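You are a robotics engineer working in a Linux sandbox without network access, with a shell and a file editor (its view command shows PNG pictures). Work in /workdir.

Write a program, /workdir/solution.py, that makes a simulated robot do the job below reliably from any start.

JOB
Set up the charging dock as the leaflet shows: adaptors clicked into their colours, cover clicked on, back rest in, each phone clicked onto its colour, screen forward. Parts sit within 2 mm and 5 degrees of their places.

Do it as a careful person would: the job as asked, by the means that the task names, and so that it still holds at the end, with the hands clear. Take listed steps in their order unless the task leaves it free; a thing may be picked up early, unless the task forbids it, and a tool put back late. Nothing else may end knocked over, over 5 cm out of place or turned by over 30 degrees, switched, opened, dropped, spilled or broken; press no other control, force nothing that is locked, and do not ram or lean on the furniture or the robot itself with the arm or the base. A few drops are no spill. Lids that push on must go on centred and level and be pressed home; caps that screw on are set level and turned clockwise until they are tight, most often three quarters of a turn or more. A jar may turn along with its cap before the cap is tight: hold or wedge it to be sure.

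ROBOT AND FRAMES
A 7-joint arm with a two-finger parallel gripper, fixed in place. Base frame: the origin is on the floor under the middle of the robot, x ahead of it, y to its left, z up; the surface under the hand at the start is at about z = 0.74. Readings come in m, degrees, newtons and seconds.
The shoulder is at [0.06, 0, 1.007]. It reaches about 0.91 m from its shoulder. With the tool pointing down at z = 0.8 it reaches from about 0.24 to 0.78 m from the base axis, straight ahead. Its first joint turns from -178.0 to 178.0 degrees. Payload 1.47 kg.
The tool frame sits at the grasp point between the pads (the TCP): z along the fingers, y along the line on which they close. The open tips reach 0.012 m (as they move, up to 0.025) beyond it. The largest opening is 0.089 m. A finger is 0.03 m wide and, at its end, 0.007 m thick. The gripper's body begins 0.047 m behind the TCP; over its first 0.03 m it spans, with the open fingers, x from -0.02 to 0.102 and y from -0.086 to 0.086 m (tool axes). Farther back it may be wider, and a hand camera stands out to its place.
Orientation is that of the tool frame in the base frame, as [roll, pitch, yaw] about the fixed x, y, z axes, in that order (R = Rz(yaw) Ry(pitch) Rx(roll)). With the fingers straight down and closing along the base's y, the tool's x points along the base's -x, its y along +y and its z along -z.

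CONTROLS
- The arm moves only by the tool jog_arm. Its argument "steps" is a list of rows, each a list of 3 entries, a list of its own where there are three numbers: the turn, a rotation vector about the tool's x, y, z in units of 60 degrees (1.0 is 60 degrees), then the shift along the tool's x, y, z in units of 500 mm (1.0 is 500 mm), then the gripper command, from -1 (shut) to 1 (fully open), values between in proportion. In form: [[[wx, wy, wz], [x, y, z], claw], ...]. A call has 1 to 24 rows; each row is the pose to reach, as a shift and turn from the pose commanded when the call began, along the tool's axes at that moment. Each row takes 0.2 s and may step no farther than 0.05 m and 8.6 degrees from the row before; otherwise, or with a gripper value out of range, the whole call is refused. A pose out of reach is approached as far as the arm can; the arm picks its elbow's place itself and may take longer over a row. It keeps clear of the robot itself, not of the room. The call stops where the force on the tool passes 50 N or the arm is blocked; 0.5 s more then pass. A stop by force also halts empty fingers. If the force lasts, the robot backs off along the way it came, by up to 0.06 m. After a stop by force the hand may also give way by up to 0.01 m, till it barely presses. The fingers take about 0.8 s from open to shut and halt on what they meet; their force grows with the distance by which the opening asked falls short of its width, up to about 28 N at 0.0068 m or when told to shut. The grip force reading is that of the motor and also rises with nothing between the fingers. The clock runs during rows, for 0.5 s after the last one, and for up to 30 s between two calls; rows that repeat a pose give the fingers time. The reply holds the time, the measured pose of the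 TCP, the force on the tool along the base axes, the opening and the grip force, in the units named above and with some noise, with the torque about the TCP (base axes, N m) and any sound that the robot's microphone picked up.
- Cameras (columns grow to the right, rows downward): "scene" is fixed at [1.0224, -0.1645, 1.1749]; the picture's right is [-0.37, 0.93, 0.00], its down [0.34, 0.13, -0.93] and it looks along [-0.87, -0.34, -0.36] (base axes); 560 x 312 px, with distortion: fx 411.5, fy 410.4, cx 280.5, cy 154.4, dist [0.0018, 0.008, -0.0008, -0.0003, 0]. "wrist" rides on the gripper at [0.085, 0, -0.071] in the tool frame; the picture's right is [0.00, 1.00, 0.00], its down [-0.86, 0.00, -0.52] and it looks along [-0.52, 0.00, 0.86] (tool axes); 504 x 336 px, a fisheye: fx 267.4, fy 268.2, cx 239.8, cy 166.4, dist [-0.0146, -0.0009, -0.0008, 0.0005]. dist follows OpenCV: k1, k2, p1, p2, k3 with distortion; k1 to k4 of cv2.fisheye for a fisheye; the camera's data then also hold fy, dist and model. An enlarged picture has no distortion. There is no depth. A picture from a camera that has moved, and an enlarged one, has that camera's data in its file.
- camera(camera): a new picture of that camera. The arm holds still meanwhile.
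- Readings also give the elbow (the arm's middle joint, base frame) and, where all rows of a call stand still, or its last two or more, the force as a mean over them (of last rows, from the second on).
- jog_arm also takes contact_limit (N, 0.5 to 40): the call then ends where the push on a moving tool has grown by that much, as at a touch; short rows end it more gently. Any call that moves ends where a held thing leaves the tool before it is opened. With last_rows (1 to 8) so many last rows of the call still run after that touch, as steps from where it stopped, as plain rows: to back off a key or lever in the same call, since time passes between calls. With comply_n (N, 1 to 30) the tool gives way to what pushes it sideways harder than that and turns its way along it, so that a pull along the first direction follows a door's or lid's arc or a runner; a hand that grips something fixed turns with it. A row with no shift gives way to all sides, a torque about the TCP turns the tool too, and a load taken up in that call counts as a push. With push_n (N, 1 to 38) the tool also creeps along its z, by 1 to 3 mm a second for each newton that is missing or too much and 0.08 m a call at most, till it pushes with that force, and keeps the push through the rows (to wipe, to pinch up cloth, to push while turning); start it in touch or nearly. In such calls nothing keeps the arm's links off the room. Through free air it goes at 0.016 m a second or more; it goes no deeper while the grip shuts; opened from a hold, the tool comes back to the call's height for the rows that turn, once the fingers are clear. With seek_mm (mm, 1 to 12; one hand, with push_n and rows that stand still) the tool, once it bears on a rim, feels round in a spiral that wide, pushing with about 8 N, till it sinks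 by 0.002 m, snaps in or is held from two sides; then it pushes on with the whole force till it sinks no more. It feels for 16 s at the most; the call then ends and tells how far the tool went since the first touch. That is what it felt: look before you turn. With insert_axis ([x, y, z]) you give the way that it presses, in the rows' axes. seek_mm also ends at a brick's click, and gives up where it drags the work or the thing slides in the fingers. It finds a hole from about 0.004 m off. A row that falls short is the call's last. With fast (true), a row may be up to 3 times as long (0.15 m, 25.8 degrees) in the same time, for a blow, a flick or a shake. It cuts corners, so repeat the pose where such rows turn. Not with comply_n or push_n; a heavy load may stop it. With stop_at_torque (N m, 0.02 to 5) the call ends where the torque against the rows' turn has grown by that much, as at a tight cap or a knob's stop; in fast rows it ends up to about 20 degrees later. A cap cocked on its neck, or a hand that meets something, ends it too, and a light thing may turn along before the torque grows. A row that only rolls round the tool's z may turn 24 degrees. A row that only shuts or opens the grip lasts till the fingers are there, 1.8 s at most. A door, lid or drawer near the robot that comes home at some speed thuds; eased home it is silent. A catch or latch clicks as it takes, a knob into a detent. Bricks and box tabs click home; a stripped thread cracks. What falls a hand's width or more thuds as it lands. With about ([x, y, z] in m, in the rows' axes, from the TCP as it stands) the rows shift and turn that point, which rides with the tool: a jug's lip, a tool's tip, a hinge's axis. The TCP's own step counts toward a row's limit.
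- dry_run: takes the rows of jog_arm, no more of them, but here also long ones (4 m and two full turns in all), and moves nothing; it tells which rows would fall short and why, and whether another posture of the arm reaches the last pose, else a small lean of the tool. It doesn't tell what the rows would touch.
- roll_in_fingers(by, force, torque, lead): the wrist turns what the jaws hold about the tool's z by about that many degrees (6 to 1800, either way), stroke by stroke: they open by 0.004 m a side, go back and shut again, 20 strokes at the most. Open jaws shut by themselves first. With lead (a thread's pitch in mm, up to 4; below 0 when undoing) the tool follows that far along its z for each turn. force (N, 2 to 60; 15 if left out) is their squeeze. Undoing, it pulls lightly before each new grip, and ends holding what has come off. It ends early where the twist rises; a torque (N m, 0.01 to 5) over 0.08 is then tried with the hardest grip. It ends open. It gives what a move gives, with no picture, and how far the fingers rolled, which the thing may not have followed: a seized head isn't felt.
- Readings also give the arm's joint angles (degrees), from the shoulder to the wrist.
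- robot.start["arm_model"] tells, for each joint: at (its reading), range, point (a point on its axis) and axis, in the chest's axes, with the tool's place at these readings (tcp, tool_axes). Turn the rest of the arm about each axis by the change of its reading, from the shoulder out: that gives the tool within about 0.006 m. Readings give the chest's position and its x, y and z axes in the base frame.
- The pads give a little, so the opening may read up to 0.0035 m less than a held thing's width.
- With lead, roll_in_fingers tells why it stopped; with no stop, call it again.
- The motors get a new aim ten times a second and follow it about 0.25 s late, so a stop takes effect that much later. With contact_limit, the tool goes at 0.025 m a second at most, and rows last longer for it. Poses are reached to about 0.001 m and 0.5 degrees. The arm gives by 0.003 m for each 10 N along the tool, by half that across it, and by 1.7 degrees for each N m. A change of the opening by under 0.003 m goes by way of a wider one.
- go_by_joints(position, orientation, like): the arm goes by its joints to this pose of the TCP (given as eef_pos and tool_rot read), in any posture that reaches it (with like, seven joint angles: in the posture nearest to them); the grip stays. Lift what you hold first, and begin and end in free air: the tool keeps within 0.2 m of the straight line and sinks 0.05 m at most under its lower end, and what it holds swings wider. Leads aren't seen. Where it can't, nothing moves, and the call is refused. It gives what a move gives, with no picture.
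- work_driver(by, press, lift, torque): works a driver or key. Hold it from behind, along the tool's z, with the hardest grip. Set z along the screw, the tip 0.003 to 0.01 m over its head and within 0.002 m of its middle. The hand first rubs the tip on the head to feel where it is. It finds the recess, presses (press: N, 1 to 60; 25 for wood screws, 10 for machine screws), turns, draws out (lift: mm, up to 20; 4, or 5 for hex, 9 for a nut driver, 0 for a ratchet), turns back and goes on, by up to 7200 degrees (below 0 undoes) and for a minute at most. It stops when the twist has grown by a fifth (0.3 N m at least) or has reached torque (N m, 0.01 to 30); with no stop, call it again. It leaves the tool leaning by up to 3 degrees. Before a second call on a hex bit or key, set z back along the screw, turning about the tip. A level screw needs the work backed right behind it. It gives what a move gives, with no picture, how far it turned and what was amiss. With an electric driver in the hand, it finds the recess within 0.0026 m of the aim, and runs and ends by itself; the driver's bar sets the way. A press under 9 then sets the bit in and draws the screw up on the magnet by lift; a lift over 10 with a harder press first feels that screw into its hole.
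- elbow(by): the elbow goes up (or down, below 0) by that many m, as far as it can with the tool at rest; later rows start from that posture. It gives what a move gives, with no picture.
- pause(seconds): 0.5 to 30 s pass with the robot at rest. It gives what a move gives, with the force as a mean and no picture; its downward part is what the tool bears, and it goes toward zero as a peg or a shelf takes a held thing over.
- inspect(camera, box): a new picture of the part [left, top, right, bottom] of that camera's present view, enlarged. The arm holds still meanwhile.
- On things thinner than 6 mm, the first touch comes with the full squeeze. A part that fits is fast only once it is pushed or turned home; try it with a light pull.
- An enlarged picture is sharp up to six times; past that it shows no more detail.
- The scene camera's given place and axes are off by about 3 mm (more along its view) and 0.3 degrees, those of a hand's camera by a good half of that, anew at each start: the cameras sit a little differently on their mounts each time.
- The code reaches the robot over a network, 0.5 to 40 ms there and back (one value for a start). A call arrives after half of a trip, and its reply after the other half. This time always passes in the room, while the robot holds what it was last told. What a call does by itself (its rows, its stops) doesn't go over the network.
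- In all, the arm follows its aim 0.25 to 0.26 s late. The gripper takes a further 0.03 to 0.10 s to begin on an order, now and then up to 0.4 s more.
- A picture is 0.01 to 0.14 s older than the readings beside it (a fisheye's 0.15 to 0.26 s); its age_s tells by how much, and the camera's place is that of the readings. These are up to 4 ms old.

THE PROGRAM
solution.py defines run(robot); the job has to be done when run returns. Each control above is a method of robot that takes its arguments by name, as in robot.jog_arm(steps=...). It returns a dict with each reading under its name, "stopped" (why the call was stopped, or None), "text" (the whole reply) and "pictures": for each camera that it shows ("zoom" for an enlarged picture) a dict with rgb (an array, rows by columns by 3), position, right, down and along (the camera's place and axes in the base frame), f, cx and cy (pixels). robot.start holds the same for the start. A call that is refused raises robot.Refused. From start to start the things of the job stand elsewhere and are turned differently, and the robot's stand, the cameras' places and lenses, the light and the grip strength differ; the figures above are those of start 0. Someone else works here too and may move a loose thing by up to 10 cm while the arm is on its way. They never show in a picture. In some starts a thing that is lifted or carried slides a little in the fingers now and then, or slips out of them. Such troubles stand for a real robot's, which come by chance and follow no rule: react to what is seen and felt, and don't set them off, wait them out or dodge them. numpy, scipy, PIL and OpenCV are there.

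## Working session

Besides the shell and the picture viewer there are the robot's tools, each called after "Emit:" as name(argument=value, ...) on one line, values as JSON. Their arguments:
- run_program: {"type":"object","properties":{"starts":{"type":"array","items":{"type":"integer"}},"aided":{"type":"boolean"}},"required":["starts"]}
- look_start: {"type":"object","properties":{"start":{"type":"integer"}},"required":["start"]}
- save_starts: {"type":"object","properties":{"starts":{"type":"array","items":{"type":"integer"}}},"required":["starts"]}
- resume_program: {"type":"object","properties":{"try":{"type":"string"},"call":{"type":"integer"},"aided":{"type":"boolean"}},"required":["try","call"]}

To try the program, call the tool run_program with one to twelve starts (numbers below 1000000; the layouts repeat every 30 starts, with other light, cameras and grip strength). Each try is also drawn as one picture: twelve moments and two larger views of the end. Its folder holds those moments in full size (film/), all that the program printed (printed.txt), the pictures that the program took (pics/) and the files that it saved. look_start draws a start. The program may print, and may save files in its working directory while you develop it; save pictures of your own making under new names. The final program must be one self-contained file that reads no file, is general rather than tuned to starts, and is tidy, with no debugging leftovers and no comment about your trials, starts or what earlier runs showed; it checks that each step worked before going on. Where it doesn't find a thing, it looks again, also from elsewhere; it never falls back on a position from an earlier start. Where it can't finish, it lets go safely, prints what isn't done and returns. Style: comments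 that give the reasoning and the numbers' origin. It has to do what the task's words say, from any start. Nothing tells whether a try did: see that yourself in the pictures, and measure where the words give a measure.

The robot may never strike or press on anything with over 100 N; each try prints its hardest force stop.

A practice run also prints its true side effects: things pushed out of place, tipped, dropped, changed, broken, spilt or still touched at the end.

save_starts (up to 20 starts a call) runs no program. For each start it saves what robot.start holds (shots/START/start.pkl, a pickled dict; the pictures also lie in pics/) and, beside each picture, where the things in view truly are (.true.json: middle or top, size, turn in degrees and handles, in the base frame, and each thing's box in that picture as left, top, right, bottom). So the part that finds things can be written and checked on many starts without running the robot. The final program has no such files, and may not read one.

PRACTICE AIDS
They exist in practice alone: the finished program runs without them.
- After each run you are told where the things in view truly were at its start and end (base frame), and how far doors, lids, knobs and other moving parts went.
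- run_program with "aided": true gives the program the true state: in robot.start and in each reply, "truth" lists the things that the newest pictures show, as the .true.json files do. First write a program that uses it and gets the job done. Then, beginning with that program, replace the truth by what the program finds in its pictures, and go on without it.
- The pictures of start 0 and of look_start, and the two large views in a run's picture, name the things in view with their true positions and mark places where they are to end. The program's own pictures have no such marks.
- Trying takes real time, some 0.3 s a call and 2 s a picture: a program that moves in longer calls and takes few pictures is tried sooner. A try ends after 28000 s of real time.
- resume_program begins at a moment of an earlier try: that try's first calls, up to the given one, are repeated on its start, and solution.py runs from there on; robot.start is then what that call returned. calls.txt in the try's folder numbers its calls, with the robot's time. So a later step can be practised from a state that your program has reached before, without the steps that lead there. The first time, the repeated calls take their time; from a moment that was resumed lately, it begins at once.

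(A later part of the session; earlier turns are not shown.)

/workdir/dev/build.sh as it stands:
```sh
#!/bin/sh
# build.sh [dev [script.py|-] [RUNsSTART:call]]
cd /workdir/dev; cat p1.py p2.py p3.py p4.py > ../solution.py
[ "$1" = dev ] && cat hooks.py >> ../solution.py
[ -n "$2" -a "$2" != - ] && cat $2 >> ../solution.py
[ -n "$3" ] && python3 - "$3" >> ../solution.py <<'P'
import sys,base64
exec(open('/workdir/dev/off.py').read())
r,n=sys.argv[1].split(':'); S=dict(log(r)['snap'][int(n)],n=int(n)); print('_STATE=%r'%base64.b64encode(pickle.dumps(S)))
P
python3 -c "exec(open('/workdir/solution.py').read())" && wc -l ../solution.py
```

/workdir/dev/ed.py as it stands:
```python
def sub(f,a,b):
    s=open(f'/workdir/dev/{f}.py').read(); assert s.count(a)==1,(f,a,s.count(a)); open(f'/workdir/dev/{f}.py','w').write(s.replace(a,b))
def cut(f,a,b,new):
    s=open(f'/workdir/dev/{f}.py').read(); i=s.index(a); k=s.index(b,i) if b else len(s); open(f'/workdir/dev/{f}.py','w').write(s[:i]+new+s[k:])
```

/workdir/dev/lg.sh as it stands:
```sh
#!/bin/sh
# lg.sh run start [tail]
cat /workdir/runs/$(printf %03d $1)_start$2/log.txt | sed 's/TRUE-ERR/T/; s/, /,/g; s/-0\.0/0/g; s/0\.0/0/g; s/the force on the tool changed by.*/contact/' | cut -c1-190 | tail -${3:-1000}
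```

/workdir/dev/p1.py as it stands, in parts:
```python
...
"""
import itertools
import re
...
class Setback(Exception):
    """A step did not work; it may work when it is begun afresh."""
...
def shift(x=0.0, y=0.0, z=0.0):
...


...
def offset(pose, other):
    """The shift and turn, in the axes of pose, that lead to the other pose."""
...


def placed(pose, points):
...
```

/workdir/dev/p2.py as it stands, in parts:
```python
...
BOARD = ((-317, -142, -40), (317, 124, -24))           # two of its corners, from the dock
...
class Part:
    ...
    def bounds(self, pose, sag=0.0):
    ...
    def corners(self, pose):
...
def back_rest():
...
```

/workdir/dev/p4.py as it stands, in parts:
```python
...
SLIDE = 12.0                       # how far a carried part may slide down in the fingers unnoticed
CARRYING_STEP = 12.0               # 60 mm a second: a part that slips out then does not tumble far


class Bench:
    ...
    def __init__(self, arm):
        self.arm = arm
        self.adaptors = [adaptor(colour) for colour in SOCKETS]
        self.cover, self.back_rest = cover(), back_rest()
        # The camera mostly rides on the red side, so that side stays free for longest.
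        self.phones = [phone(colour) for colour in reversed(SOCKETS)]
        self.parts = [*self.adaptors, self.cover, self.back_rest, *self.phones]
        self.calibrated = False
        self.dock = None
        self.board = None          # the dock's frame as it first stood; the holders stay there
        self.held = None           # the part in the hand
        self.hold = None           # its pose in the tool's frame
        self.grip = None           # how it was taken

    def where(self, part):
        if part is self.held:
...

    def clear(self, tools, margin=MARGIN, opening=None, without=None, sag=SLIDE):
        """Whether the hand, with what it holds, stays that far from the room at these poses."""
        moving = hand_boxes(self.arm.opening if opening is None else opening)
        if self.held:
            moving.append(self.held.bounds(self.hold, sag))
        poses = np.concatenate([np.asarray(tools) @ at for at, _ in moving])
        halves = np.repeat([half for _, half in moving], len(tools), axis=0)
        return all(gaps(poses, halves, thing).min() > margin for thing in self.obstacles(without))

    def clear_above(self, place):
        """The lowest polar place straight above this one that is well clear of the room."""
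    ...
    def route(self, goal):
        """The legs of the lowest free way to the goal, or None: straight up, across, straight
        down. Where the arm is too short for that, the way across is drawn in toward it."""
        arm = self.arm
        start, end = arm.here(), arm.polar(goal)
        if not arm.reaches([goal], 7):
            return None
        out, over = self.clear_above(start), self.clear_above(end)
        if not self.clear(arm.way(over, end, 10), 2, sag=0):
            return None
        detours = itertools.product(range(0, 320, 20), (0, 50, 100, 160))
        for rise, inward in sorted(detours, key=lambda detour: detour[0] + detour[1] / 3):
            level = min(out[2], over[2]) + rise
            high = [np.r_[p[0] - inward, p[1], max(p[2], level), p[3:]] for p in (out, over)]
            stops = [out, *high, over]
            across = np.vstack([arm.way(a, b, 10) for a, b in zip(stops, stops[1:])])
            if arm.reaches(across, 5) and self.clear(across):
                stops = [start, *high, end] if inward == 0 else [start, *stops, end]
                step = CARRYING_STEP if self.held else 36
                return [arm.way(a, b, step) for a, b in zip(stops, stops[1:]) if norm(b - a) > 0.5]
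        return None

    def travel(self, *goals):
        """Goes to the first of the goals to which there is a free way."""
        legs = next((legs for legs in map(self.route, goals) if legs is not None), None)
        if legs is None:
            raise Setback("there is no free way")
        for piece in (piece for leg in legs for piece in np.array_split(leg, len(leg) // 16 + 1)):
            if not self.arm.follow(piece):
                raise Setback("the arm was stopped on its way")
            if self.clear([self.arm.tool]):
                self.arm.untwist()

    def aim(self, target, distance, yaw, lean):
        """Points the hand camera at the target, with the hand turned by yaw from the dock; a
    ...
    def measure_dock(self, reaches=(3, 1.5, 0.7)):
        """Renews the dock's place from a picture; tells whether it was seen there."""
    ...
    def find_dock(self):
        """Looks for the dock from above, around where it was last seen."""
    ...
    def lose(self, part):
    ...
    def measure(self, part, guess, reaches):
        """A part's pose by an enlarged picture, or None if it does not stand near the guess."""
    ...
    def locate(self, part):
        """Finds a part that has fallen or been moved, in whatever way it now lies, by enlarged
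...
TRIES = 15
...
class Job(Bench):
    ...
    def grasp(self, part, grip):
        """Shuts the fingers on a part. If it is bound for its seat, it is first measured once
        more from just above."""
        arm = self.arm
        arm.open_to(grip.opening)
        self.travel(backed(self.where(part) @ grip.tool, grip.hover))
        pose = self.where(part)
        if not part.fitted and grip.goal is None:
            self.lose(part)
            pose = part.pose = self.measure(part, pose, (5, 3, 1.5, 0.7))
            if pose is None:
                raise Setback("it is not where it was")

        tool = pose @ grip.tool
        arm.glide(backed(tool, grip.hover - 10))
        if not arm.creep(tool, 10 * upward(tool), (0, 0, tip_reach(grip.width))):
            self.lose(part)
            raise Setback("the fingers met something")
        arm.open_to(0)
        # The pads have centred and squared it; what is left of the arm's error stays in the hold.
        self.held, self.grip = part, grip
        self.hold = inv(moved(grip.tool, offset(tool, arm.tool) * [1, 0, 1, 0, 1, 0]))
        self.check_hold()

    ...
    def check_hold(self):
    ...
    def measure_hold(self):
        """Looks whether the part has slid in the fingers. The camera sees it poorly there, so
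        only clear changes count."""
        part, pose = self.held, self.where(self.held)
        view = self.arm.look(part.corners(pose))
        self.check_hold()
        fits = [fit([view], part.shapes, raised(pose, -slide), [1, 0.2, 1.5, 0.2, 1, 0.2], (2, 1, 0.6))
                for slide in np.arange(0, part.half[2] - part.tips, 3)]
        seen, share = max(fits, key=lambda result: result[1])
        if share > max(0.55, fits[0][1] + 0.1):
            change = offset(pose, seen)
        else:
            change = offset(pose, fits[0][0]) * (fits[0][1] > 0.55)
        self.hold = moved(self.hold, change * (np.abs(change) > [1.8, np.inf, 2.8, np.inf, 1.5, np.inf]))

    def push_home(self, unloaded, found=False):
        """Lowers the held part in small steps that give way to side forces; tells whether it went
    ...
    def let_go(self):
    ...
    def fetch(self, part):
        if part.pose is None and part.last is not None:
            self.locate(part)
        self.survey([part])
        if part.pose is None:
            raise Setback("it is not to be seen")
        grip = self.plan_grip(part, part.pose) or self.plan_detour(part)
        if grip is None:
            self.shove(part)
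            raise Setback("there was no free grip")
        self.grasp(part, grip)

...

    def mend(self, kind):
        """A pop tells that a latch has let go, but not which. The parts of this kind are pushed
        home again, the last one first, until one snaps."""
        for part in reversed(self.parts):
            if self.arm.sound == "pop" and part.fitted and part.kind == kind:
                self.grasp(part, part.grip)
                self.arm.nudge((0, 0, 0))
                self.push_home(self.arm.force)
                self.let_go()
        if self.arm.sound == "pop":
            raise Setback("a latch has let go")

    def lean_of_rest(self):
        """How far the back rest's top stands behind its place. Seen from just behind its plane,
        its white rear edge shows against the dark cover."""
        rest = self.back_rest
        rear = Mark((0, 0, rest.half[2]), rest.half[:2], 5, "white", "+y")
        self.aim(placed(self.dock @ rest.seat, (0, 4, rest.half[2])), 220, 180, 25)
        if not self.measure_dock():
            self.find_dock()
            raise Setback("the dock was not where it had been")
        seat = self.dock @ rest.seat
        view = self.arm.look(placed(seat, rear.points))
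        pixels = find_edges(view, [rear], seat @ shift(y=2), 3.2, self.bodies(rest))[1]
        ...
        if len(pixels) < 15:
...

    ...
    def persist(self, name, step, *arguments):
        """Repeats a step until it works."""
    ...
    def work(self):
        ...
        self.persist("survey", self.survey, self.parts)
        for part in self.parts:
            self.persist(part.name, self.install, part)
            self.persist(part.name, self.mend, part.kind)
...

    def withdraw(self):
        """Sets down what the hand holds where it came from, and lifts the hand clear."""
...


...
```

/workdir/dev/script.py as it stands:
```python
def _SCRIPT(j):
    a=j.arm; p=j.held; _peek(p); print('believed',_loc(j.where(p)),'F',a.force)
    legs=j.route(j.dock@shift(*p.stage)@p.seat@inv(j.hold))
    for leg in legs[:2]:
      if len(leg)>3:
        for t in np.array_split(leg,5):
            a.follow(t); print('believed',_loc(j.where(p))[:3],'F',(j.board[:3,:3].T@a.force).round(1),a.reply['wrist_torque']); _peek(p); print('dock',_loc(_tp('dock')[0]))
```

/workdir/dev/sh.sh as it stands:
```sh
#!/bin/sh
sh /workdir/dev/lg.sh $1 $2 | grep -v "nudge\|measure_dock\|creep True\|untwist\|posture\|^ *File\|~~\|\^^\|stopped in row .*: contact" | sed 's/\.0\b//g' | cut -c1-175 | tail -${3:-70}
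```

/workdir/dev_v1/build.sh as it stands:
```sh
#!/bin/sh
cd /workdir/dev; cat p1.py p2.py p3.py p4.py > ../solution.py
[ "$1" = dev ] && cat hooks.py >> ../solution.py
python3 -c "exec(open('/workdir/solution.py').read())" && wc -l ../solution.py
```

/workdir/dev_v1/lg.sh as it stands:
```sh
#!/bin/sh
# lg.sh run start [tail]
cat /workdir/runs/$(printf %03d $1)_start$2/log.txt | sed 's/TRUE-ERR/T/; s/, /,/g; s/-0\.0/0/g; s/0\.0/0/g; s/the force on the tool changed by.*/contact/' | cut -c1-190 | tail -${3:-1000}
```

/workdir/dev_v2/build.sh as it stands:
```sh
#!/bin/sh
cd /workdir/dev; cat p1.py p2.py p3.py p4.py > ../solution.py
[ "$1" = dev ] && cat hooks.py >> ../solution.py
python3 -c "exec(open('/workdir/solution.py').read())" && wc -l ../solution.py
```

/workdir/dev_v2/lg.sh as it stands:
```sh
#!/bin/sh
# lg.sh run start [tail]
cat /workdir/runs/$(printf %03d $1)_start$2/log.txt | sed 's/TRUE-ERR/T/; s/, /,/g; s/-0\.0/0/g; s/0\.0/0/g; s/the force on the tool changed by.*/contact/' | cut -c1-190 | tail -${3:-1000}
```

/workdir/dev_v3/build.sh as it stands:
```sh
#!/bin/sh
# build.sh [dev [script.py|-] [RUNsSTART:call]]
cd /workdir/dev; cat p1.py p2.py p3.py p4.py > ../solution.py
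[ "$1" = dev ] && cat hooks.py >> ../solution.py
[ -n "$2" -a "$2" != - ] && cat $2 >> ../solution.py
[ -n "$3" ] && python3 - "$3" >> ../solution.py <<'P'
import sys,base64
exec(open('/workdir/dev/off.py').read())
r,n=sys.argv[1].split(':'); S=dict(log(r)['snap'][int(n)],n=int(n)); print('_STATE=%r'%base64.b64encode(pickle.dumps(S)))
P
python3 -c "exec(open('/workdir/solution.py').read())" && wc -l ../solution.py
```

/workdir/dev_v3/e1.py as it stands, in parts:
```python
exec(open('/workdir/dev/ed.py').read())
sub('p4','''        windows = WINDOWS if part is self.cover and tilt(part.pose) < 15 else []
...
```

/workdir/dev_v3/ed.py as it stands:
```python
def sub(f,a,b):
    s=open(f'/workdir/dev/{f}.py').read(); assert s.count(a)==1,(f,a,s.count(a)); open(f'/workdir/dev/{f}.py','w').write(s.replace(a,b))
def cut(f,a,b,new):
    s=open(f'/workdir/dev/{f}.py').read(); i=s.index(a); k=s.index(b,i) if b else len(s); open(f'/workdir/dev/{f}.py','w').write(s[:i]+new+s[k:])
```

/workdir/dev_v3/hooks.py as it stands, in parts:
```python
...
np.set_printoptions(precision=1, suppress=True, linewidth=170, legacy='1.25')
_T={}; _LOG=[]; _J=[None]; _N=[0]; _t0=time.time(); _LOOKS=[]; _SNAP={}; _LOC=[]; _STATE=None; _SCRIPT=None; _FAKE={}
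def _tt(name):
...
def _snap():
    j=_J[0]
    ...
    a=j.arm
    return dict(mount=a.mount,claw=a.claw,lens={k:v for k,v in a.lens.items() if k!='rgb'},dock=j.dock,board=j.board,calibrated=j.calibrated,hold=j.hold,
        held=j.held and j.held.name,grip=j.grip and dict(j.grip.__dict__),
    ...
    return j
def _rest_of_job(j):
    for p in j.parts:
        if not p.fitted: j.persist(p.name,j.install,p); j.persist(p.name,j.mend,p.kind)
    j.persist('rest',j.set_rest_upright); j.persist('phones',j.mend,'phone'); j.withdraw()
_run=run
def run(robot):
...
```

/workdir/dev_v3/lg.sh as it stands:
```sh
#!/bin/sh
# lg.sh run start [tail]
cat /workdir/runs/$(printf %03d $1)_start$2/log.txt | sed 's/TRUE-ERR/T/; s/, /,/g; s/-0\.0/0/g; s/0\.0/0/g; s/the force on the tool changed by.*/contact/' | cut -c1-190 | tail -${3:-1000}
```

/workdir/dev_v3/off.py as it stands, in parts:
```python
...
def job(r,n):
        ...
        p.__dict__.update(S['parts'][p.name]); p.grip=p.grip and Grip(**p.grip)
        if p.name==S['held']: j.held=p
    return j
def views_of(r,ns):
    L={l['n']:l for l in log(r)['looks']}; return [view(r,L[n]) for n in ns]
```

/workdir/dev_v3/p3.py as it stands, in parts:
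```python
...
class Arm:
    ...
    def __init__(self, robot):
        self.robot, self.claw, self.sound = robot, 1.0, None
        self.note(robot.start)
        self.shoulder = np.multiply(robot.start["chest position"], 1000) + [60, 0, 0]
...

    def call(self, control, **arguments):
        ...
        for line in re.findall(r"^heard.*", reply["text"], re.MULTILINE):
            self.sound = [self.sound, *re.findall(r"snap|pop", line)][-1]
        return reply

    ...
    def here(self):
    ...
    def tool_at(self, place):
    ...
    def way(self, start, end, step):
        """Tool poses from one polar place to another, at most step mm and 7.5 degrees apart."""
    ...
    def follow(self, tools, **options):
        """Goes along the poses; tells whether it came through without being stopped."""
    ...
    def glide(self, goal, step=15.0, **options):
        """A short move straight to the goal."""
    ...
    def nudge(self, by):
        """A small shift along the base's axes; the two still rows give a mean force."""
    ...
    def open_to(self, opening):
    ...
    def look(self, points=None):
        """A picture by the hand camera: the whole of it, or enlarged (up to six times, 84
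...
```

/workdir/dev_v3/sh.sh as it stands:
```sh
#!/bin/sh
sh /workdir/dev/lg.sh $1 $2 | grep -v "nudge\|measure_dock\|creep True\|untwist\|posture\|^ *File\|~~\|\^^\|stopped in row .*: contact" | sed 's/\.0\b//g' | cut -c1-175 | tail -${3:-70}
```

```bash
cd /workdir
python3 - <<'E'
exec(open('dev/ed.py').read())
sub('p3','self.robot, self.claw, self.sound = robot, 1.0, None\n','''self.robot, self.claw = robot, 1.0
        self.sound = None          # the last snap or pop that was heard
        self.latched = 0           # the snaps less the pops
''')
sub('p3','''            self.sound = [self.sound, *re.findall(r"snap|pop", line)][-1]
''','''            for sound in re.findall(r"snap|pop", line):
                self.sound, self.latched = sound, self.latched + (1 if sound == "snap" else -1)
''')
sub('p4','''CARRYING_STEP = 12.0               # 60 mm a second: a part that slips out then does not tumble far
''','''GUARD = 4.0                        # well over the force's noise, and under half of what drags the board
''')
sub('p4','''        self.grip = None           # how it was taken
''','''        self.grip = None           # how it was taken
        self.sag = SLIDE           # the room that is left under it for sliding
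''')
sub('p4','without=None, sag=SLIDE):','without=None, sag=True):')
sub('p4','self.held.bounds(self.hold, sag))','self.held.bounds(self.hold, self.sag * sag))')
sub('p4','2, sag=0)','2, sag=False)')
sub('p4','''                step = CARRYING_STEP if self.held else 36
''','''                step = 12 if self.held else 36
''')
sub('p4','''        """Goes to the first of the goals to which there is a free way."""''','''        """Goes to the first of the goals to which there is a free way. A part may slide in the
        fingers at any time, so it is carried under a force guard, and higher once it has touched."""''')
sub('p4','''            if not self.arm.follow(piece):
                raise''','''            if not self.arm.follow(piece, **({"contact_limit": GUARD} if self.held else {})):
                self.sag = min(self.sag + SLIDE, 3 * SLIDE)
                raise''')
sub('p4','self.held, self.grip = part, grip\n','self.held, self.grip, self.sag = part, grip, SLIDE\n')
sub('p4','''        arm = self.arm
        self.travel(self.dock @ shift(*part.stage) @ part.seat @ inv(self.hold))
''','''        arm = self.arm
        # A part that slides as it is lifted may not have left its holder at all.
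        arm.glide(arm.tool_at(self.clear_above(arm.here())), 12)
        self.measure_hold()
        self.travel(self.dock @ shift(*part.stage) @ part.seat @ inv(self.hold))
''')
sub('p4','''        view = self.arm.look(part.corners(pose))
        self.check_hold()
''','''        view = self.arm.look(part.corners(pose))
        self.check_hold()
''')
sub('p4','''        if part.pose is None and part.last is not None:
            self.locate(part)
''','''        if part.pose is None and part.last is not None:
            # The mishap may have moved the dock. If the part hides it, it is taken to have stayed.
            with contextlib.suppress(Setback):
                self.find_dock()
            self.check_phones()
            self.locate(part)
''')
sub('p1','import itertools','import contextlib\nimport itertools')
cut('p4','    def mend(self, kind):','    def lean_of_rest','''    def unlatched(self):
        """A pop tells that a latch has let go, but not which."""
        return self.arm.latched < sum(part.fitted and part.latches for part in self.parts)

    def check_phones(self):
        """After a pop, the fitted phones are looked at from the front. One that has been knocked
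        out of its seat is a loose part again."""
        phones = [part for part in self.phones if part.fitted]
        if not phones or not self.unlatched():
            return
        self.aim(placed(self.dock, (0, -130, 40)), 280, 180, 31)
        self.arm.open_to(0)
        self.measure_dock()
        seen = {part: self.measure(part, self.where(part), (3, 1.5, 0.7)) for part in phones}
        for part, pose in seen.items():
            if pose is None or norm(offset(self.where(part), pose)[:3]) > 3:
                self.lose(part)
                part.fitted = False
                self.locate(part)

    def mend(self, kind):
        """After a pop, the parts of this kind are pushed home again, the last one first, until
        one snaps. If none does, they all were home."""
        self.check_phones()
        for part in reversed(self.parts):
            if self.unlatched() and part.fitted and part.latches and part.kind == kind:
                self.grasp(part, part.grip)
                self.arm.nudge((0, 0, 0))
                self.arm.sound = None
                self.push_home(self.arm.force)
                self.let_go()
                if self.arm.sound == "pop":
                    raise Setback("a latch has let go")
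        self.arm.latched = sum(part.fitted and part.latches for part in self.parts)

''')
cut('p4','        for part in self.parts:\n            self.persist(part.name, self.install, part)','    def withdraw','''        # A phone that is knocked out of its seat comes up once more.
        for _ in range(TRIES):
            part = next((part for part in self.parts if not part.fitted), None)
            if part is None:
                return
            self.persist(part.name, self.install, part)
            self.persist(part.name, self.mend, part.kind)
            if all(part.fitted for part in self.parts):
                self.persist(self.back_rest.name, self.set_rest_upright)
                self.persist("phones", self.mend, "phone")
        raise Setback("the phones do not stay in their seats")

''')
E
grep -n "contact_limit=4" dev/p3.py dev/p4.py
```

```text
dev/p3.py:153:            if not self.glide(shift(*start) @ goal, 8, contact_limit=4):
dev/p3.py:161:            self.jog([shift(*gain * error - min(left, 0.25) * start) @ self.tool], contact_limit=4)
```

```bash
cd /workdir && python3 - <<'E'
exec(open('dev/ed.py').read())
cut('hooks','def _rest_of_job','_run=run','''def _rest_of_job(j):
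    j.calibrate=lambda:None; sv=j.survey; j.survey=lambda w:None if len(w)>1 else sv(w)
    j.work(); j.withdraw()
''')
sub('hooks',"        if p.name==S['held']: j.held=p\n    return j","        if p.name==S['held']: j.held=p\n    j.arm.latched=S.get('latched',sum(p.fitted and p.latches for p in j.parts))\n    return j")
sub('hooks',"return dict(mount=a.mount,","return dict(latched=a.latched,mount=a.mount,")
E
sh dev/build.sh dev - 45s6:367
```

```text
1676 ../solution.py
```

Emit:
resume_program(try="045_start6", call=367, aided=true)

```text
start 6: the program ran to its end; ended at 454 s after 33 calls; force stops 0; side effects: none; picture: runs/049_start6/film.png
truly, at the start (base frame, m): white back rest middle [0.746, 0.15, 0.784], turned -90.0 degrees; red adaptor middle [0.698, 0.365, 0.766], turned -90.0 degrees; green adaptor middle [0.578, 0.365, 0.766], turned -90.0 degrees; blue adaptor middle [0.638, 0.365, 0.766], turned -90.0 degrees; dark dock cover middle [0.462, 0.109, 0.752], turned -124.0 degrees; red cased phone middle [0.716, -0.119, 0.812], turned -90.0 degrees; green cased phone middle [0.56, -0.045, 0.812], turned -90.0 degrees; blue cased phone middle [0.638, -0.082, 0.812], turned -90.0 degrees; white charging dock middle [0.648, 0.15, 0.76], turned -90.0 degrees; grey work board middle [0.638, 0.15, 0.755], turned -90.0 degrees
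truly, at the end (base frame, m): white back rest middle [0.656, 0.15, 0.81], turned -90.0 degrees; dark dock cover middle [0.646, 0.15, 0.779], turned -90.0 degrees; red cased phone middle [0.648, 0.228, 0.847], turned -90.0 degrees; green cased phone middle [0.648, 0.15, 0.847], turned -90.0 degrees; blue cased phone middle [0.648, 0.072, 0.847], turned -90.0 degrees; white charging dock middle [0.648, 0.15, 0.76], turned -90.0 degrees; grey work board middle [0.638, 0.15, 0.755], turned -90.0 degrees; dock leaflet middle [0.917, 0.115, 0.873], turned -88.0 degrees
slide red phone [0.0, -0.0, -34.3, -0.0, -0.0, -0.0] TRUE-ERR [1.3, -0.1, -1.7, -0.2, 0.3, 0.2] tilt 0
lean 0.3
calls 400 real 73
```

```bash
cd /workdir && sh dev/sh.sh 49 6 30; sed -i 's/^    j.calibrate=lambda:None;/    j.arm.latched-=_POPS; j.calibrate=lambda:None;/; s/_FAKE={}$/_FAKE={}; _POPS=0/' dev/hooks.py; echo '_POPS=2' > dev/script.py; sh dev/build.sh dev script.py 45s6:374; sed -n '372,375p' runs/045_start6/calls.txt
```

```text
[369] PLACE red phone w 10.3
  [372] hold red phone [0,0,0,0,0,0,0,0,0,0,38,91,92,40] best [0.1,0,-34.3,0.1,0.3,0.1] used [0,0,-34.3,0,0,0] T [1.3,-0.1,-1.7,-0.2,0.3,0.2] tilt 0
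slide red phone [0,0,-34.3,0,0,0] T [1.3,-0.1,-1.7,-0.2,0.3,0.2] tilt 0
  [382] hold red phone [91,40,41,37,0,0,0,0,0,0,0,0,0,0] best [-0.1,-0.1,0.3,0,0.5,0.1] used [0,0,0,0,0,0] T [1,0.2,-0.7,0.2,-0.1,0.2] tilt 0
    [391] heard: snap
[399] lean 0.3 T [0,0.2,-0.5,0,0,0.3] tilt 0
lean 0.3
calls 400 real 73
1677 ../solution.py
372 413.7 s jog_arm
373 413.7 s camera
374 414.8 s pause
375 415.9 s jog_arm
```

Emit:
resume_program(try="045_start6", call=374, aided=true)

```text
start 6: the program ran to its end; ended at 1733 s after 1074 calls; force stops 0; side effects: none; picture: runs/050_start6/film.png
truly, at the start (base frame, m): white back rest middle [0.746, 0.15, 0.784], turned -90.0 degrees; red adaptor middle [0.698, 0.365, 0.766], turned -90.0 degrees; green adaptor middle [0.578, 0.365, 0.766], turned -90.0 degrees; blue adaptor middle [0.638, 0.365, 0.766], turned -90.0 degrees; dark dock cover middle [0.462, 0.109, 0.752], turned -124.0 degrees; red cased phone middle [0.716, -0.119, 0.812], turned -90.0 degrees; green cased phone middle [0.56, -0.045, 0.812], turned -90.0 degrees; blue cased phone middle [0.638, -0.082, 0.812], turned -90.0 degrees; white charging dock middle [0.648, 0.15, 0.76], turned -90.0 degrees; grey work board middle [0.638, 0.15, 0.755], turned -90.0 degrees
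truly, at the end (base frame, m): white back rest middle [0.589, 0.17, 0.81], turned -101.0 degrees; red adaptor middle [0.594, 0.249, 0.777], turned -101.0 degrees; green adaptor middle [0.579, 0.172, 0.777], turned -101.0 degrees; dark dock cover middle [0.577, 0.173, 0.779], turned -101.0 degrees; red cased phone middle [0.512, 0.219, 0.753], turned -11.0 degrees; green cased phone middle [0.498, 0.193, 0.769], turned -100.0 degrees; blue cased phone middle [0.531, 0.097, 0.797], turned -101.0 degrees; white charging dock middle [0.579, 0.172, 0.76], turned -101.0 degrees; dock leaflet middle [0.917, 0.115, 0.873], turned -88.0 degrees; grey work board middle [0.569, 0.174, 0.755], turned -101.0 degrees
red phone, attempt 7: it is not to be seen
red phone, attempt 8: it is not to be seen
red phone, attempt 9: it is not to be seen
red phone, attempt 10: it is not to be seen
red phone, attempt 11: it is not to be seen
red phone, attempt 12: it is not to be seen
red phone, attempt 13: it is not to be seen
red phone, attempt 14: it is not to be seen
red phone, attempt 15: it is not to be seen
Traceback (most recent call last):
<run_path>.Setback: red phone: no success in 15 attempts
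calls 1448 real 1412
```

```bash
cd /workdir && sh dev/sh.sh 50 6 300 | grep -v "^  \[" | head -40
```

```text
    [391] heard: snap
[421] LOCATED blue phone views [396,404,414,421] [53.1,-117.4,25.9,-41,4,-10.1] shares [0.94,0.94,0.94,0.94] T [0.5,-0.4,0.4] tilt 41 vs 41 1s
[449] LOCATED green phone views [428,435,442,449] [-43.9,-149.3,-2.7,-76.9,6.6,-8.4] shares [0.79,0.79,0.79,0.79] T [-0.3,0.3,-0.1] tilt 77 vs 77 1s
[476] LOCATED red phone views [457,463,470,476] None shares [09,09,09,09]  1s
[476] LOCATED red phone views [457,463,470] None shares [0.15,0.15,0.15,0.15]  1s
[476] LOCATED red phone views [457,463,476] None shares [05,05,05,05]  1s
[476] LOCATED red phone views [457,470,476] None shares [0.1,0.1,0.1,0.1]  1s
[476] LOCATED red phone views [463,470,476] None shares [0.12,0.12,0.12,0.12]  1s
[476] LOCATED red phone views [457,463] None shares [09,09,09,09]  0s
[476] LOCATED red phone views [457,470] None shares [0.33,0.33,0.33,0.33]  0s
[476] LOCATED red phone views [457,476] None shares [07,07,07,07]  0s
[476] LOCATED red phone views [463,470] None shares [0.34,0.34,0.34,0.34]  0s
[476] LOCATED red phone views [463,476] None shares [09,09,09,09]  0s
[476] LOCATED red phone views [470,476] None shares [0.25,0.25,0.25,0.25]  0s
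red phone,attempt 1: it is not to be seen
[543] LOCATED red phone views [524,530,537,543] None shares [08,08,08,08]  1s
[543] LOCATED red phone views [524,530,537] None shares [0.15,0.14,0.14,0.14]  1s
[543] LOCATED red phone views [524,530,543] None shares [05,05,05,05]  1s
[543] LOCATED red phone views [524,537,543] None shares [08,08,08,08]  1s
[543] LOCATED red phone views [530,537,543] None shares [0.13,0.13,0.13,0.13]  1s
[543] LOCATED red phone views [524,530] None shares [09,09,09,09]  0s
[543] LOCATED red phone views [524,537] None shares [0.22,0.22,0.22,0.22]  0s
[543] LOCATED red phone views [524,543] None shares [07,07,07,07]  0s
[543] LOCATED red phone views [530,537] None shares [0.35,0.35,0.34,0.34]  0s
[543] LOCATED red phone views [530,543] None shares [09,09,09,09]  0s
[543] LOCATED red phone views [537,543] None shares [0.23,0.23,0.23,0.23]  0s
red phone,attempt 2: it is not to be seen
[611] LOCATED red phone views [591,597,604,611] None shares [09,09,09,09]  1s
[611] LOCATED red phone views [591,597,604] None shares [0.2,0.2,0.2,0.2]  1s
[611] LOCATED red phone views [591,597,611] None shares [04,04,04,04]  1s
[611] LOCATED red phone views [591,604,611] None shares [09,09,09,09]  1s
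[611] LOCATED red phone views [597,604,611] None shares [0.12,0.12,0.12,0.12]  1s
[611] LOCATED red phone views [591,597] None shares [0.1,0.1,0.1,0.1]  0s
[611] LOCATED red phone views [591,604] None shares [0.38,0.38,0.38,0.38]  0s
[611] LOCATED red phone views [591,611] None shares [09,09,09,09]  0s
[611] LOCATED red phone views [597,604] None shares [0.33,0.33,0.33,0.33]  0s
[611] LOCATED red phone views [597,611] None shares [08,08,08,08]  0s
[611] LOCATED red phone views [604,611] None shares [0.22,0.22,0.22,0.22]  0s
red phone,attempt 3: it is not to be seen
[677] LOCATED red phone views [658,664,671,677] None shares [08,08,08,08]  1s
```

```bash
cd /workdir; sh dev/build.sh dev
```

```text
1675 ../solution.py
```

Emit:
run_program(starts=[15,16,17,18,19,20,21,22,23,24,26,27], aided=true)

```text
start 15: the program ran to its end; ended at 450 s after 376 calls; force stops 0; side effects: none; picture: runs/051_start15/film.png
truly, at the start (base frame, m): white back rest middle [0.3, -0.646, 0.784], turned 180.0 degrees; red adaptor middle [0.515, -0.598, 0.766], turned 180.0 degrees; green adaptor middle [0.515, -0.478, 0.766], turned 180.0 degrees; blue adaptor middle [0.515, -0.538, 0.766], turned 180.0 degrees; dark dock cover middle [0.311, -0.332, 0.751], turned -31.0 degrees; red cased phone middle [0.031, -0.616, 0.812], turned 180.0 degrees; green cased phone middle [0.105, -0.46, 0.812], turned 180.0 degrees; blue cased phone middle [0.068, -0.538, 0.812], turned 180.0 degrees; white charging dock middle [0.3, -0.548, 0.76], turned 180.0 degrees; grey work board middle [0.3, -0.538, 0.755], turned 180.0 degrees
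truly, at the end (base frame, m): white back rest middle [0.301, -0.556, 0.81], turned 180.0 degrees; dark dock cover middle [0.3, -0.546, 0.779], turned 180.0 degrees; red cased phone middle [0.378, -0.548, 0.847], turned 180.0 degrees; green cased phone middle [0.3, -0.548, 0.847], turned 180.0 degrees; blue cased phone middle [0.222, -0.548, 0.847], turned -180.0 degrees; white charging dock middle [0.3, -0.548, 0.76], turned -180.0 degrees; grey work board middle [0.3, -0.538, 0.755], turned 180.0 degrees; dock leaflet middle [0.384, -0.814, 0.873], turned -179.0 degrees
lean 1.2
calls 376 real 676

start 16: the program ran to its end; ended at 458 s after 377 calls; force stops 0; side effects: none; picture: runs/051_start16/film.png
truly, at the start (base frame, m): white back rest middle [0.25, -0.646, 0.784], turned 180.0 degrees; red adaptor middle [0.465, -0.598, 0.766], turned -180.0 degrees; green adaptor middle [0.465, -0.478, 0.766], turned 180.0 degrees; blue adaptor middle [0.465, -0.538, 0.766], turned -180.0 degrees; dark dock cover middle [0.221, -0.371, 0.753], turned 125.0 degrees; red cased phone middle [-0.019, -0.616, 0.812], turned -180.0 degrees; green cased phone middle [0.055, -0.46, 0.812], turned -180.0 degrees; blue cased phone middle [0.018, -0.538, 0.812], turned -180.0 degrees; white charging dock middle [0.25, -0.548, 0.76], turned 180.0 degrees; grey work board middle [0.25, -0.538, 0.755], turned 180.0 degrees
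truly, at the end (base frame, m): white back rest middle [0.25, -0.556, 0.81], turned -180.0 degrees; dark dock cover middle [0.25, -0.546, 0.779], turned 180.0 degrees; red cased phone middle [0.328, -0.548, 0.847], turned 180.0 degrees; green cased phone middle [0.25, -0.548, 0.847], turned -180.0 degrees; blue cased phone middle [0.172, -0.548, 0.847], turned 180.0 degrees; white charging dock middle [0.25, -0.548, 0.76], turned -180.0 degrees; grey work board middle [0.25, -0.538, 0.755], turned -180.0 degrees; dock leaflet middle [0.288, -0.799, 0.873], turned 176.0 degrees
slide red phone [0.0, 0.0, -3.9, -0.0, 0.0, -0.0] TRUE-ERR [-0.1, 0.5, 0.7, -0.2, 0.0, -0.1] tilt 0
lean 0.2
calls 377 real 704

start 17: the program ran to its end; ended at 476 s after 374 calls; force stops 0; side effects: none; picture: runs/051_start17/film.png
truly, at the start (base frame, m): white back rest middle [0.746, 0.2, 0.784], turned -90.0 degrees; red adaptor middle [0.698, 0.415, 0.766], turned -90.0 degrees; green adaptor middle [0.578, 0.415, 0.766], turned -90.0 degrees; blue adaptor middle [0.638, 0.415, 0.766], turned -90.0 degrees; dark dock cover middle [0.419, 0.253, 0.747], turned 66.0 degrees; red cased phone middle [0.716, -0.069, 0.812], turned -90.0 degrees; green cased phone middle [0.56, 0.005, 0.812], turned -90.0 degrees; blue cased phone middle [0.638, -0.032, 0.812], turned -90.0 degrees; white charging dock middle [0.648, 0.2, 0.76], turned -90.0 degrees; grey work board middle [0.638, 0.2, 0.755], turned -90.0 degrees
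truly, at the end (base frame, m): white back rest middle [0.656, 0.2, 0.81], turned -90.0 degrees; dark dock cover middle [0.646, 0.2, 0.779], turned -90.0 degrees; red cased phone middle [0.648, 0.278, 0.847], turned -90.0 degrees; green cased phone middle [0.648, 0.2, 0.847], turned -91.0 degrees; blue cased phone middle [0.648, 0.122, 0.847], turned -90.0 degrees; white charging dock middle [0.648, 0.2, 0.76], turned -90.0 degrees; grey work board middle [0.638, 0.2, 0.755], turned -90.0 degrees; dock leaflet middle [0.9, 0.109, 0.873], turned -87.0 degrees
lean 1.0
calls 374 real 699

start 18: the program ran to its end; ended at 699 s after 566 calls; force stops 0; side effects: none; picture: runs/051_start18/film.png
truly, at the start (base frame, m): white back rest middle [0.25, -0.646, 0.784], turned 180.0 degrees; red adaptor middle [0.465, -0.598, 0.766], turned -180.0 degrees; green adaptor middle [0.465, -0.478, 0.766], turned 180.0 degrees; blue adaptor middle [0.465, -0.538, 0.766], turned -180.0 degrees; dark dock cover middle [0.199, -0.315, 0.747], turned 23.0 degrees; red cased phone middle [-0.019, -0.616, 0.812], turned -180.0 degrees; green cased phone middle [0.055, -0.46, 0.812], turned -180.0 degrees; blue cased phone middle [0.018, -0.538, 0.812], turned -180.0 degrees; white charging dock middle [0.25, -0.548, 0.76], turned 180.0 degrees; grey work board middle [0.25, -0.538, 0.755], turned 180.0 degrees; dock leaflet middle [0.262, -0.82, 0.873], turned 179.0 degrees
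truly, at the end (base frame, m): white back rest middle [0.251, -0.556, 0.81], turned -180.0 degrees; dark dock cover middle [0.25, -0.546, 0.779], turned -180.0 degrees; red cased phone middle [0.328, -0.548, 0.847], turned 180.0 degrees; green cased phone middle [0.25, -0.548, 0.847], turned 180.0 degrees; blue cased phone middle [0.172, -0.548, 0.847], turned 180.0 degrees; white charging dock middle [0.25, -0.548, 0.76], turned -180.0 degrees; grey work board middle [0.25, -0.538, 0.755], turned 180.0 degrees; dock leaflet middle [0.262, -0.82, 0.873], turned 179.0 degrees
green adaptor, attempt 1: the arm was stopped on its way
SLIP dark cover from [51.9, -231.9] hand at [50.8, -232.3, 59.3] call 234
   now at [48.9, -226.7, -25.1, 0.0, -0.0, -171.7] 0
dark cover, attempt 1: the arm was stopped on its way
dark cover, attempt 2: it is not where it was
SLIP dark cover from [-18.1, -207.3] hand at [-18.1, -207.8, -0.3] call 311
   now at [-17.2, -207.1, -25.2, 0.0, -0.0, -171.7] 0
dark cover, attempt 3: it is not between the fingers
white back rest, attempt 1: it did not go home
slide green phone [-0.0, 0.0, -4.5, 0.0, 0.0, 0.0] TRUE-ERR [0.4, -0.0, -0.4, 0.2, 0.0, -0.1] tilt 0
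lean 0.6
calls 566 real 1040

start 19: the program ran to its end; ended at 476 s after 388 calls; force stops 0; side effects: none; picture: runs/051_start19/film.png
truly, at the start (base frame, m): white back rest middle [0.746, 0.2, 0.784], turned -90.0 degrees; red adaptor middle [0.698, 0.415, 0.766], turned -90.0 degrees; green adaptor middle [0.578, 0.415, 0.766], turned -90.0 degrees; blue adaptor middle [0.638, 0.415, 0.766], turned -90.0 degrees; dark dock cover middle [0.457, 0.308, 0.753], turned -160.0 degrees; red cased phone middle [0.716, -0.069, 0.812], turned -90.0 degrees; green cased phone middle [0.56, 0.005, 0.812], turned -90.0 degrees; blue cased phone middle [0.638, -0.032, 0.812], turned -90.0 degrees
truly, at the end (base frame, m): white back rest middle [0.656, 0.2, 0.81], turned -90.0 degrees; dark dock cover middle [0.646, 0.2, 0.779], turned -90.0 degrees; red cased phone middle [0.648, 0.278, 0.847], turned -90.0 degrees; green cased phone middle [0.648, 0.2, 0.847], turned -90.0 degrees; blue cased phone middle [0.648, 0.122, 0.847], turned -90.0 degrees; white charging dock middle [0.648, 0.2, 0.76], turned -90.0 degrees; grey work board middle [0.638, 0.2, 0.755], turned -90.0 degrees; dock leaflet middle [0.911, 0.278, 0.873], turned -86.0 degrees
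lean -0.1
calls 388 real 700

start 20: the program ran to its end; ended at 497 s after 412 calls; force stops 0; side effects: none; picture: runs/051_start20/film.png
truly, at the start (base frame, m): white back rest middle [0.696, 0.25, 0.784], turned -90.0 degrees; red adaptor middle [0.648, 0.465, 0.766], turned -90.0 degrees; green adaptor middle [0.528, 0.465, 0.766], turned -90.0 degrees; blue adaptor middle [0.588, 0.465, 0.766], turned -90.0 degrees; dark dock cover middle [0.431, 0.282, 0.753], turned -50.0 degrees; red cased phone middle [0.666, -0.019, 0.812], turned -90.0 degrees; green cased phone middle [0.51, 0.055, 0.812], turned -90.0 degrees; blue cased phone middle [0.588, 0.018, 0.812], turned -90.0 degrees; white charging dock middle [0.598, 0.25, 0.76], turned -90.0 degrees; grey work board middle [0.588, 0.25, 0.755], turned -90.0 degrees
truly, at the end (base frame, m): white back rest middle [0.606, 0.251, 0.81], turned -90.0 degrees; dark dock cover middle [0.596, 0.25, 0.779], turned -90.0 degrees; red cased phone middle [0.598, 0.328, 0.847], turned -90.0 degrees; green cased phone middle [0.598, 0.25, 0.847], turned -90.0 degrees; blue cased phone middle [0.598, 0.172, 0.847], turned -90.0 degrees; white charging dock middle [0.598, 0.25, 0.76], turned -90.0 degrees; grey work board middle [0.588, 0.25, 0.755], turned -90.0 degrees; dock leaflet middle [0.839, 0.224, 0.873], turned -89.0 degrees
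dark cover, attempt 1: it is not between the fingers
lean 1.5
calls 412 real 772

start 21: the program ran to its end; ended at 458 s after 364 calls; force stops 0; side effects: none; picture: runs/051_start21/film.png
truly, at the start (base frame, m): white back rest middle [0.696, 0.25, 0.784], turned -90.0 degrees; red adaptor middle [0.648, 0.465, 0.766], turned -90.0 degrees; green adaptor middle [0.528, 0.465, 0.766], turned -90.0 degrees; blue adaptor middle [0.588, 0.465, 0.766], turned -90.0 degrees; dark dock cover middle [0.403, 0.256, 0.752], turned -131.0 degrees; red cased phone middle [0.666, -0.019, 0.812], turned -90.0 degrees; green cased phone middle [0.51, 0.055, 0.812], turned -90.0 degrees; blue cased phone middle [0.588, 0.018, 0.812], turned -90.0 degrees
truly, at the end (base frame, m): white back rest middle [0.607, 0.251, 0.81], turned -90.0 degrees; dark dock cover middle [0.596, 0.25, 0.779], turned -90.0 degrees; red cased phone middle [0.598, 0.328, 0.847], turned -90.0 degrees; green cased phone middle [0.598, 0.25, 0.847], turned -90.0 degrees; blue cased phone middle [0.598, 0.172, 0.847], turned -90.0 degrees; white charging dock middle [0.598, 0.25, 0.76], turned -90.0 degrees; grey work board middle [0.588, 0.25, 0.755], turned -90.0 degrees; dock leaflet middle [0.861, 0.302, 0.873], turned -88.0 degrees
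lean 0.5
calls 364 real 693

start 22: the program ran to its end; ended at 481 s after 396 calls; force stops 0; side effects: none; picture: runs/051_start22/film.png
truly, at the start (base frame, m): white back rest middle [0.25, -0.646, 0.784], turned 180.0 degrees; red adaptor middle [0.465, -0.598, 0.766], turned -180.0 degrees; green adaptor middle [0.465, -0.478, 0.766], turned 180.0 degrees; blue adaptor middle [0.465, -0.538, 0.766], turned -180.0 degrees; dark dock cover middle [0.275, -0.416, 0.755], turned 167.0 degrees; red cased phone middle [-0.019, -0.616, 0.812], turned -180.0 degrees; green cased phone middle [0.055, -0.46, 0.812], turned -180.0 degrees; blue cased phone middle [0.018, -0.538, 0.812], turned -180.0 degrees; white charging dock middle [0.25, -0.548, 0.76], turned 180.0 degrees; grey work board middle [0.25, -0.538, 0.755], turned 180.0 degrees; dock leaflet middle [0.163, -0.821, 0.873], turned -179.0 degrees
truly, at the end (base frame, m): white back rest middle [0.251, -0.556, 0.81], turned 180.0 degrees; dark dock cover middle [0.25, -0.546, 0.779], turned 180.0 degrees; red cased phone middle [0.328, -0.548, 0.847], turned 180.0 degrees; green cased phone middle [0.25, -0.548, 0.847], turned -180.0 degrees; blue cased phone middle [0.172, -0.548, 0.847], turned -180.0 degrees; white charging dock middle [0.25, -0.548, 0.76], turned 180.0 degrees; grey work board middle [0.25, -0.538, 0.755], turned 180.0 degrees; dock leaflet middle [0.163, -0.821, 0.873], turned -179.0 degrees
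lean 4.5
white back rest, attempt 1: it leant back
lean 0.2
calls 396 real 715

start 23: the program ran to its end; ended at 445 s after 373 calls; force stops 0; side effects: none; picture: runs/051_start23/film.png
truly, at the start (base frame, m): white back rest middle [0.2, -0.646, 0.784], turned 180.0 degrees; red adaptor middle [0.415, -0.598, 0.766], turned 180.0 degrees; green adaptor middle [0.415, -0.478, 0.766], turned 180.0 degrees; blue adaptor middle [0.415, -0.538, 0.766], turned 180.0 degrees; dark dock cover middle [0.198, -0.364, 0.753], turned 70.0 degrees; red cased phone middle [-0.069, -0.616, 0.812], turned 180.0 degrees; green cased phone middle [0.005, -0.46, 0.812], turned 180.0 degrees; blue cased phone middle [-0.032, -0.538, 0.812], turned 180.0 degrees; white charging dock middle [0.2, -0.548, 0.76], turned 180.0 degrees; grey work board middle [0.2, -0.538, 0.755], turned 180.0 degrees
truly, at the end (base frame, m): white back rest middle [0.201, -0.556, 0.81], turned 180.0 degrees; dark dock cover middle [0.2, -0.546, 0.779], turned 180.0 degrees; red cased phone middle [0.278, -0.548, 0.847], turned 180.0 degrees; green cased phone middle [0.2, -0.548, 0.847], turned -180.0 degrees; blue cased phone middle [0.122, -0.548, 0.847], turned 180.0 degrees; white charging dock middle [0.2, -0.548, 0.76], turned -180.0 degrees; grey work board middle [0.2, -0.538, 0.755], turned 180.0 degrees; dock leaflet middle [0.077, -0.794, 0.873], turned 178.0 degrees
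lean 0.5
calls 373 real 659

start 24: the program ran to its end; ended at 445 s after 354 calls; force stops 0; side effects: none; picture: runs/051_start24/film.png
truly, at the start (base frame, m): white back rest middle [0.3, -0.646, 0.784], turned 180.0 degrees; red adaptor middle [0.515, -0.598, 0.766], turned -180.0 degrees; green adaptor middle [0.515, -0.478, 0.766], turned 180.0 degrees; blue adaptor middle [0.515, -0.538, 0.766], turned -180.0 degrees; dark dock cover middle [0.314, -0.417, 0.755], turned -170.0 degrees; red cased phone middle [0.031, -0.616, 0.812], turned -180.0 degrees; green cased phone middle [0.105, -0.46, 0.812], turned -180.0 degrees; blue cased phone middle [0.068, -0.538, 0.812], turned -180.0 degrees
truly, at the end (base frame, m): white back rest middle [0.3, -0.556, 0.81], turned -180.0 degrees; dark dock cover middle [0.3, -0.546, 0.779], turned -180.0 degrees; red cased phone middle [0.378, -0.548, 0.847], turned -180.0 degrees; green cased phone middle [0.3, -0.548, 0.847], turned 180.0 degrees; blue cased phone middle [0.222, -0.548, 0.847], turned 180.0 degrees; white charging dock middle [0.3, -0.548, 0.76], turned 180.0 degrees; grey work board middle [0.3, -0.538, 0.755], turned -180.0 degrees; dock leaflet middle [0.368, -0.793, 0.873], turned -179.0 degrees
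lean 1.0
calls 354 real 679

start 26: the program ran to its end; ended at 546 s after 453 calls; force stops 0; side effects: none; picture: runs/051_start26/film.png
truly, at the start (base frame, m): white back rest middle [0.696, 0.3, 0.784], turned -90.0 degrees; red adaptor middle [0.648, 0.515, 0.766], turned -90.0 degrees; green adaptor middle [0.528, 0.515, 0.766], turned -90.0 degrees; blue adaptor middle [0.588, 0.515, 0.766], turned -90.0 degrees; dark dock cover middle [0.393, 0.251, 0.747], turned 80.0 degrees; red cased phone middle [0.666, 0.031, 0.812], turned -90.0 degrees; green cased phone middle [0.51, 0.105, 0.812], turned -90.0 degrees; blue cased phone middle [0.588, 0.068, 0.812], turned -90.0 degrees; white charging dock middle [0.598, 0.3, 0.76], turned -90.0 degrees; grey work board middle [0.588, 0.3, 0.755], turned -90.0 degrees
truly, at the end (base frame, m): white back rest middle [0.606, 0.3, 0.81], turned -90.0 degrees; green adaptor middle [0.598, 0.301, 0.776], turned -90.0 degrees; dark dock cover middle [0.596, 0.3, 0.779], turned -90.0 degrees; red cased phone middle [0.666, 0.031, 0.812], turned -90.0 degrees; green cased phone middle [0.511, 0.052, 0.796], turned 90.0 degrees; blue cased phone middle [0.598, 0.222, 0.847], turned -90.0 degrees; white charging dock middle [0.598, 0.3, 0.76], turned -90.0 degrees; grey work board middle [0.588, 0.3, 0.755], turned -90.0 degrees
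green phone, attempt 7: the arm was stopped on its way
green phone, attempt 8: the arm was stopped on its way
green phone, attempt 9: the arm was stopped on its way
green phone, attempt 10: the arm was stopped on its way
green phone, attempt 11: the arm was stopped on its way
green phone, attempt 12: the arm was stopped on its way
green phone, attempt 13: the arm was stopped on its way
green phone, attempt 14: the arm was stopped on its way
green phone, attempt 15: the arm was stopped on its way
Gave up. green phone: no success in 15 attempts
Not fitted: green phone, red phone
calls 453 real 865

start 27: the program ran to its end; ended at 450 s after 373 calls; force stops 0; side effects: none; picture: runs/051_start27/film.png
truly, at the start (base frame, m): white back rest middle [0.2, -0.646, 0.784], turned -180.0 degrees; red adaptor middle [0.415, -0.598, 0.766], turned -180.0 degrees; green adaptor middle [0.415, -0.478, 0.766], turned 180.0 degrees; blue adaptor middle [0.415, -0.538, 0.766], turned -180.0 degrees; dark dock cover middle [0.234, -0.349, 0.752], turned -48.0 degrees; red cased phone middle [-0.069, -0.616, 0.812], turned -180.0 degrees; green cased phone middle [0.005, -0.46, 0.812], turned -180.0 degrees; blue cased phone middle [-0.032, -0.538, 0.812], turned -180.0 degrees; white charging dock middle [0.2, -0.548, 0.76], turned -180.0 degrees; grey work board middle [0.2, -0.538, 0.755], turned -180.0 degrees
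truly, at the end (base frame, m): white back rest middle [0.2, -0.557, 0.81], turned -180.0 degrees; dark dock cover middle [0.2, -0.546, 0.779], turned -180.0 degrees; red cased phone middle [0.278, -0.548, 0.847], turned -180.0 degrees; green cased phone middle [0.2, -0.548, 0.847], turned -180.0 degrees; blue cased phone middle [0.122, -0.548, 0.847], turned -180.0 degrees; white charging dock middle [0.2, -0.548, 0.76], turned -180.0 degrees; grey work board middle [0.2, -0.538, 0.755], turned 180.0 degrees; dock leaflet middle [0.283, -0.806, 0.873], turned 180.0 degrees
slide blue phone [0.0, 0.0, -5.0, -0.0, -0.0, 0.0] TRUE-ERR [-0.4, -0.2, 0.8, 0.3, -0.2, -0.4] tilt 0
slide red phone [0.0, -0.0, -5.9, -0.0, -0.0, -0.0] TRUE-ERR [0.1, 0.1, 0.1, -0.2, -0.0, 0.2] tilt 0
lean 1.0
calls 373 real 687
```

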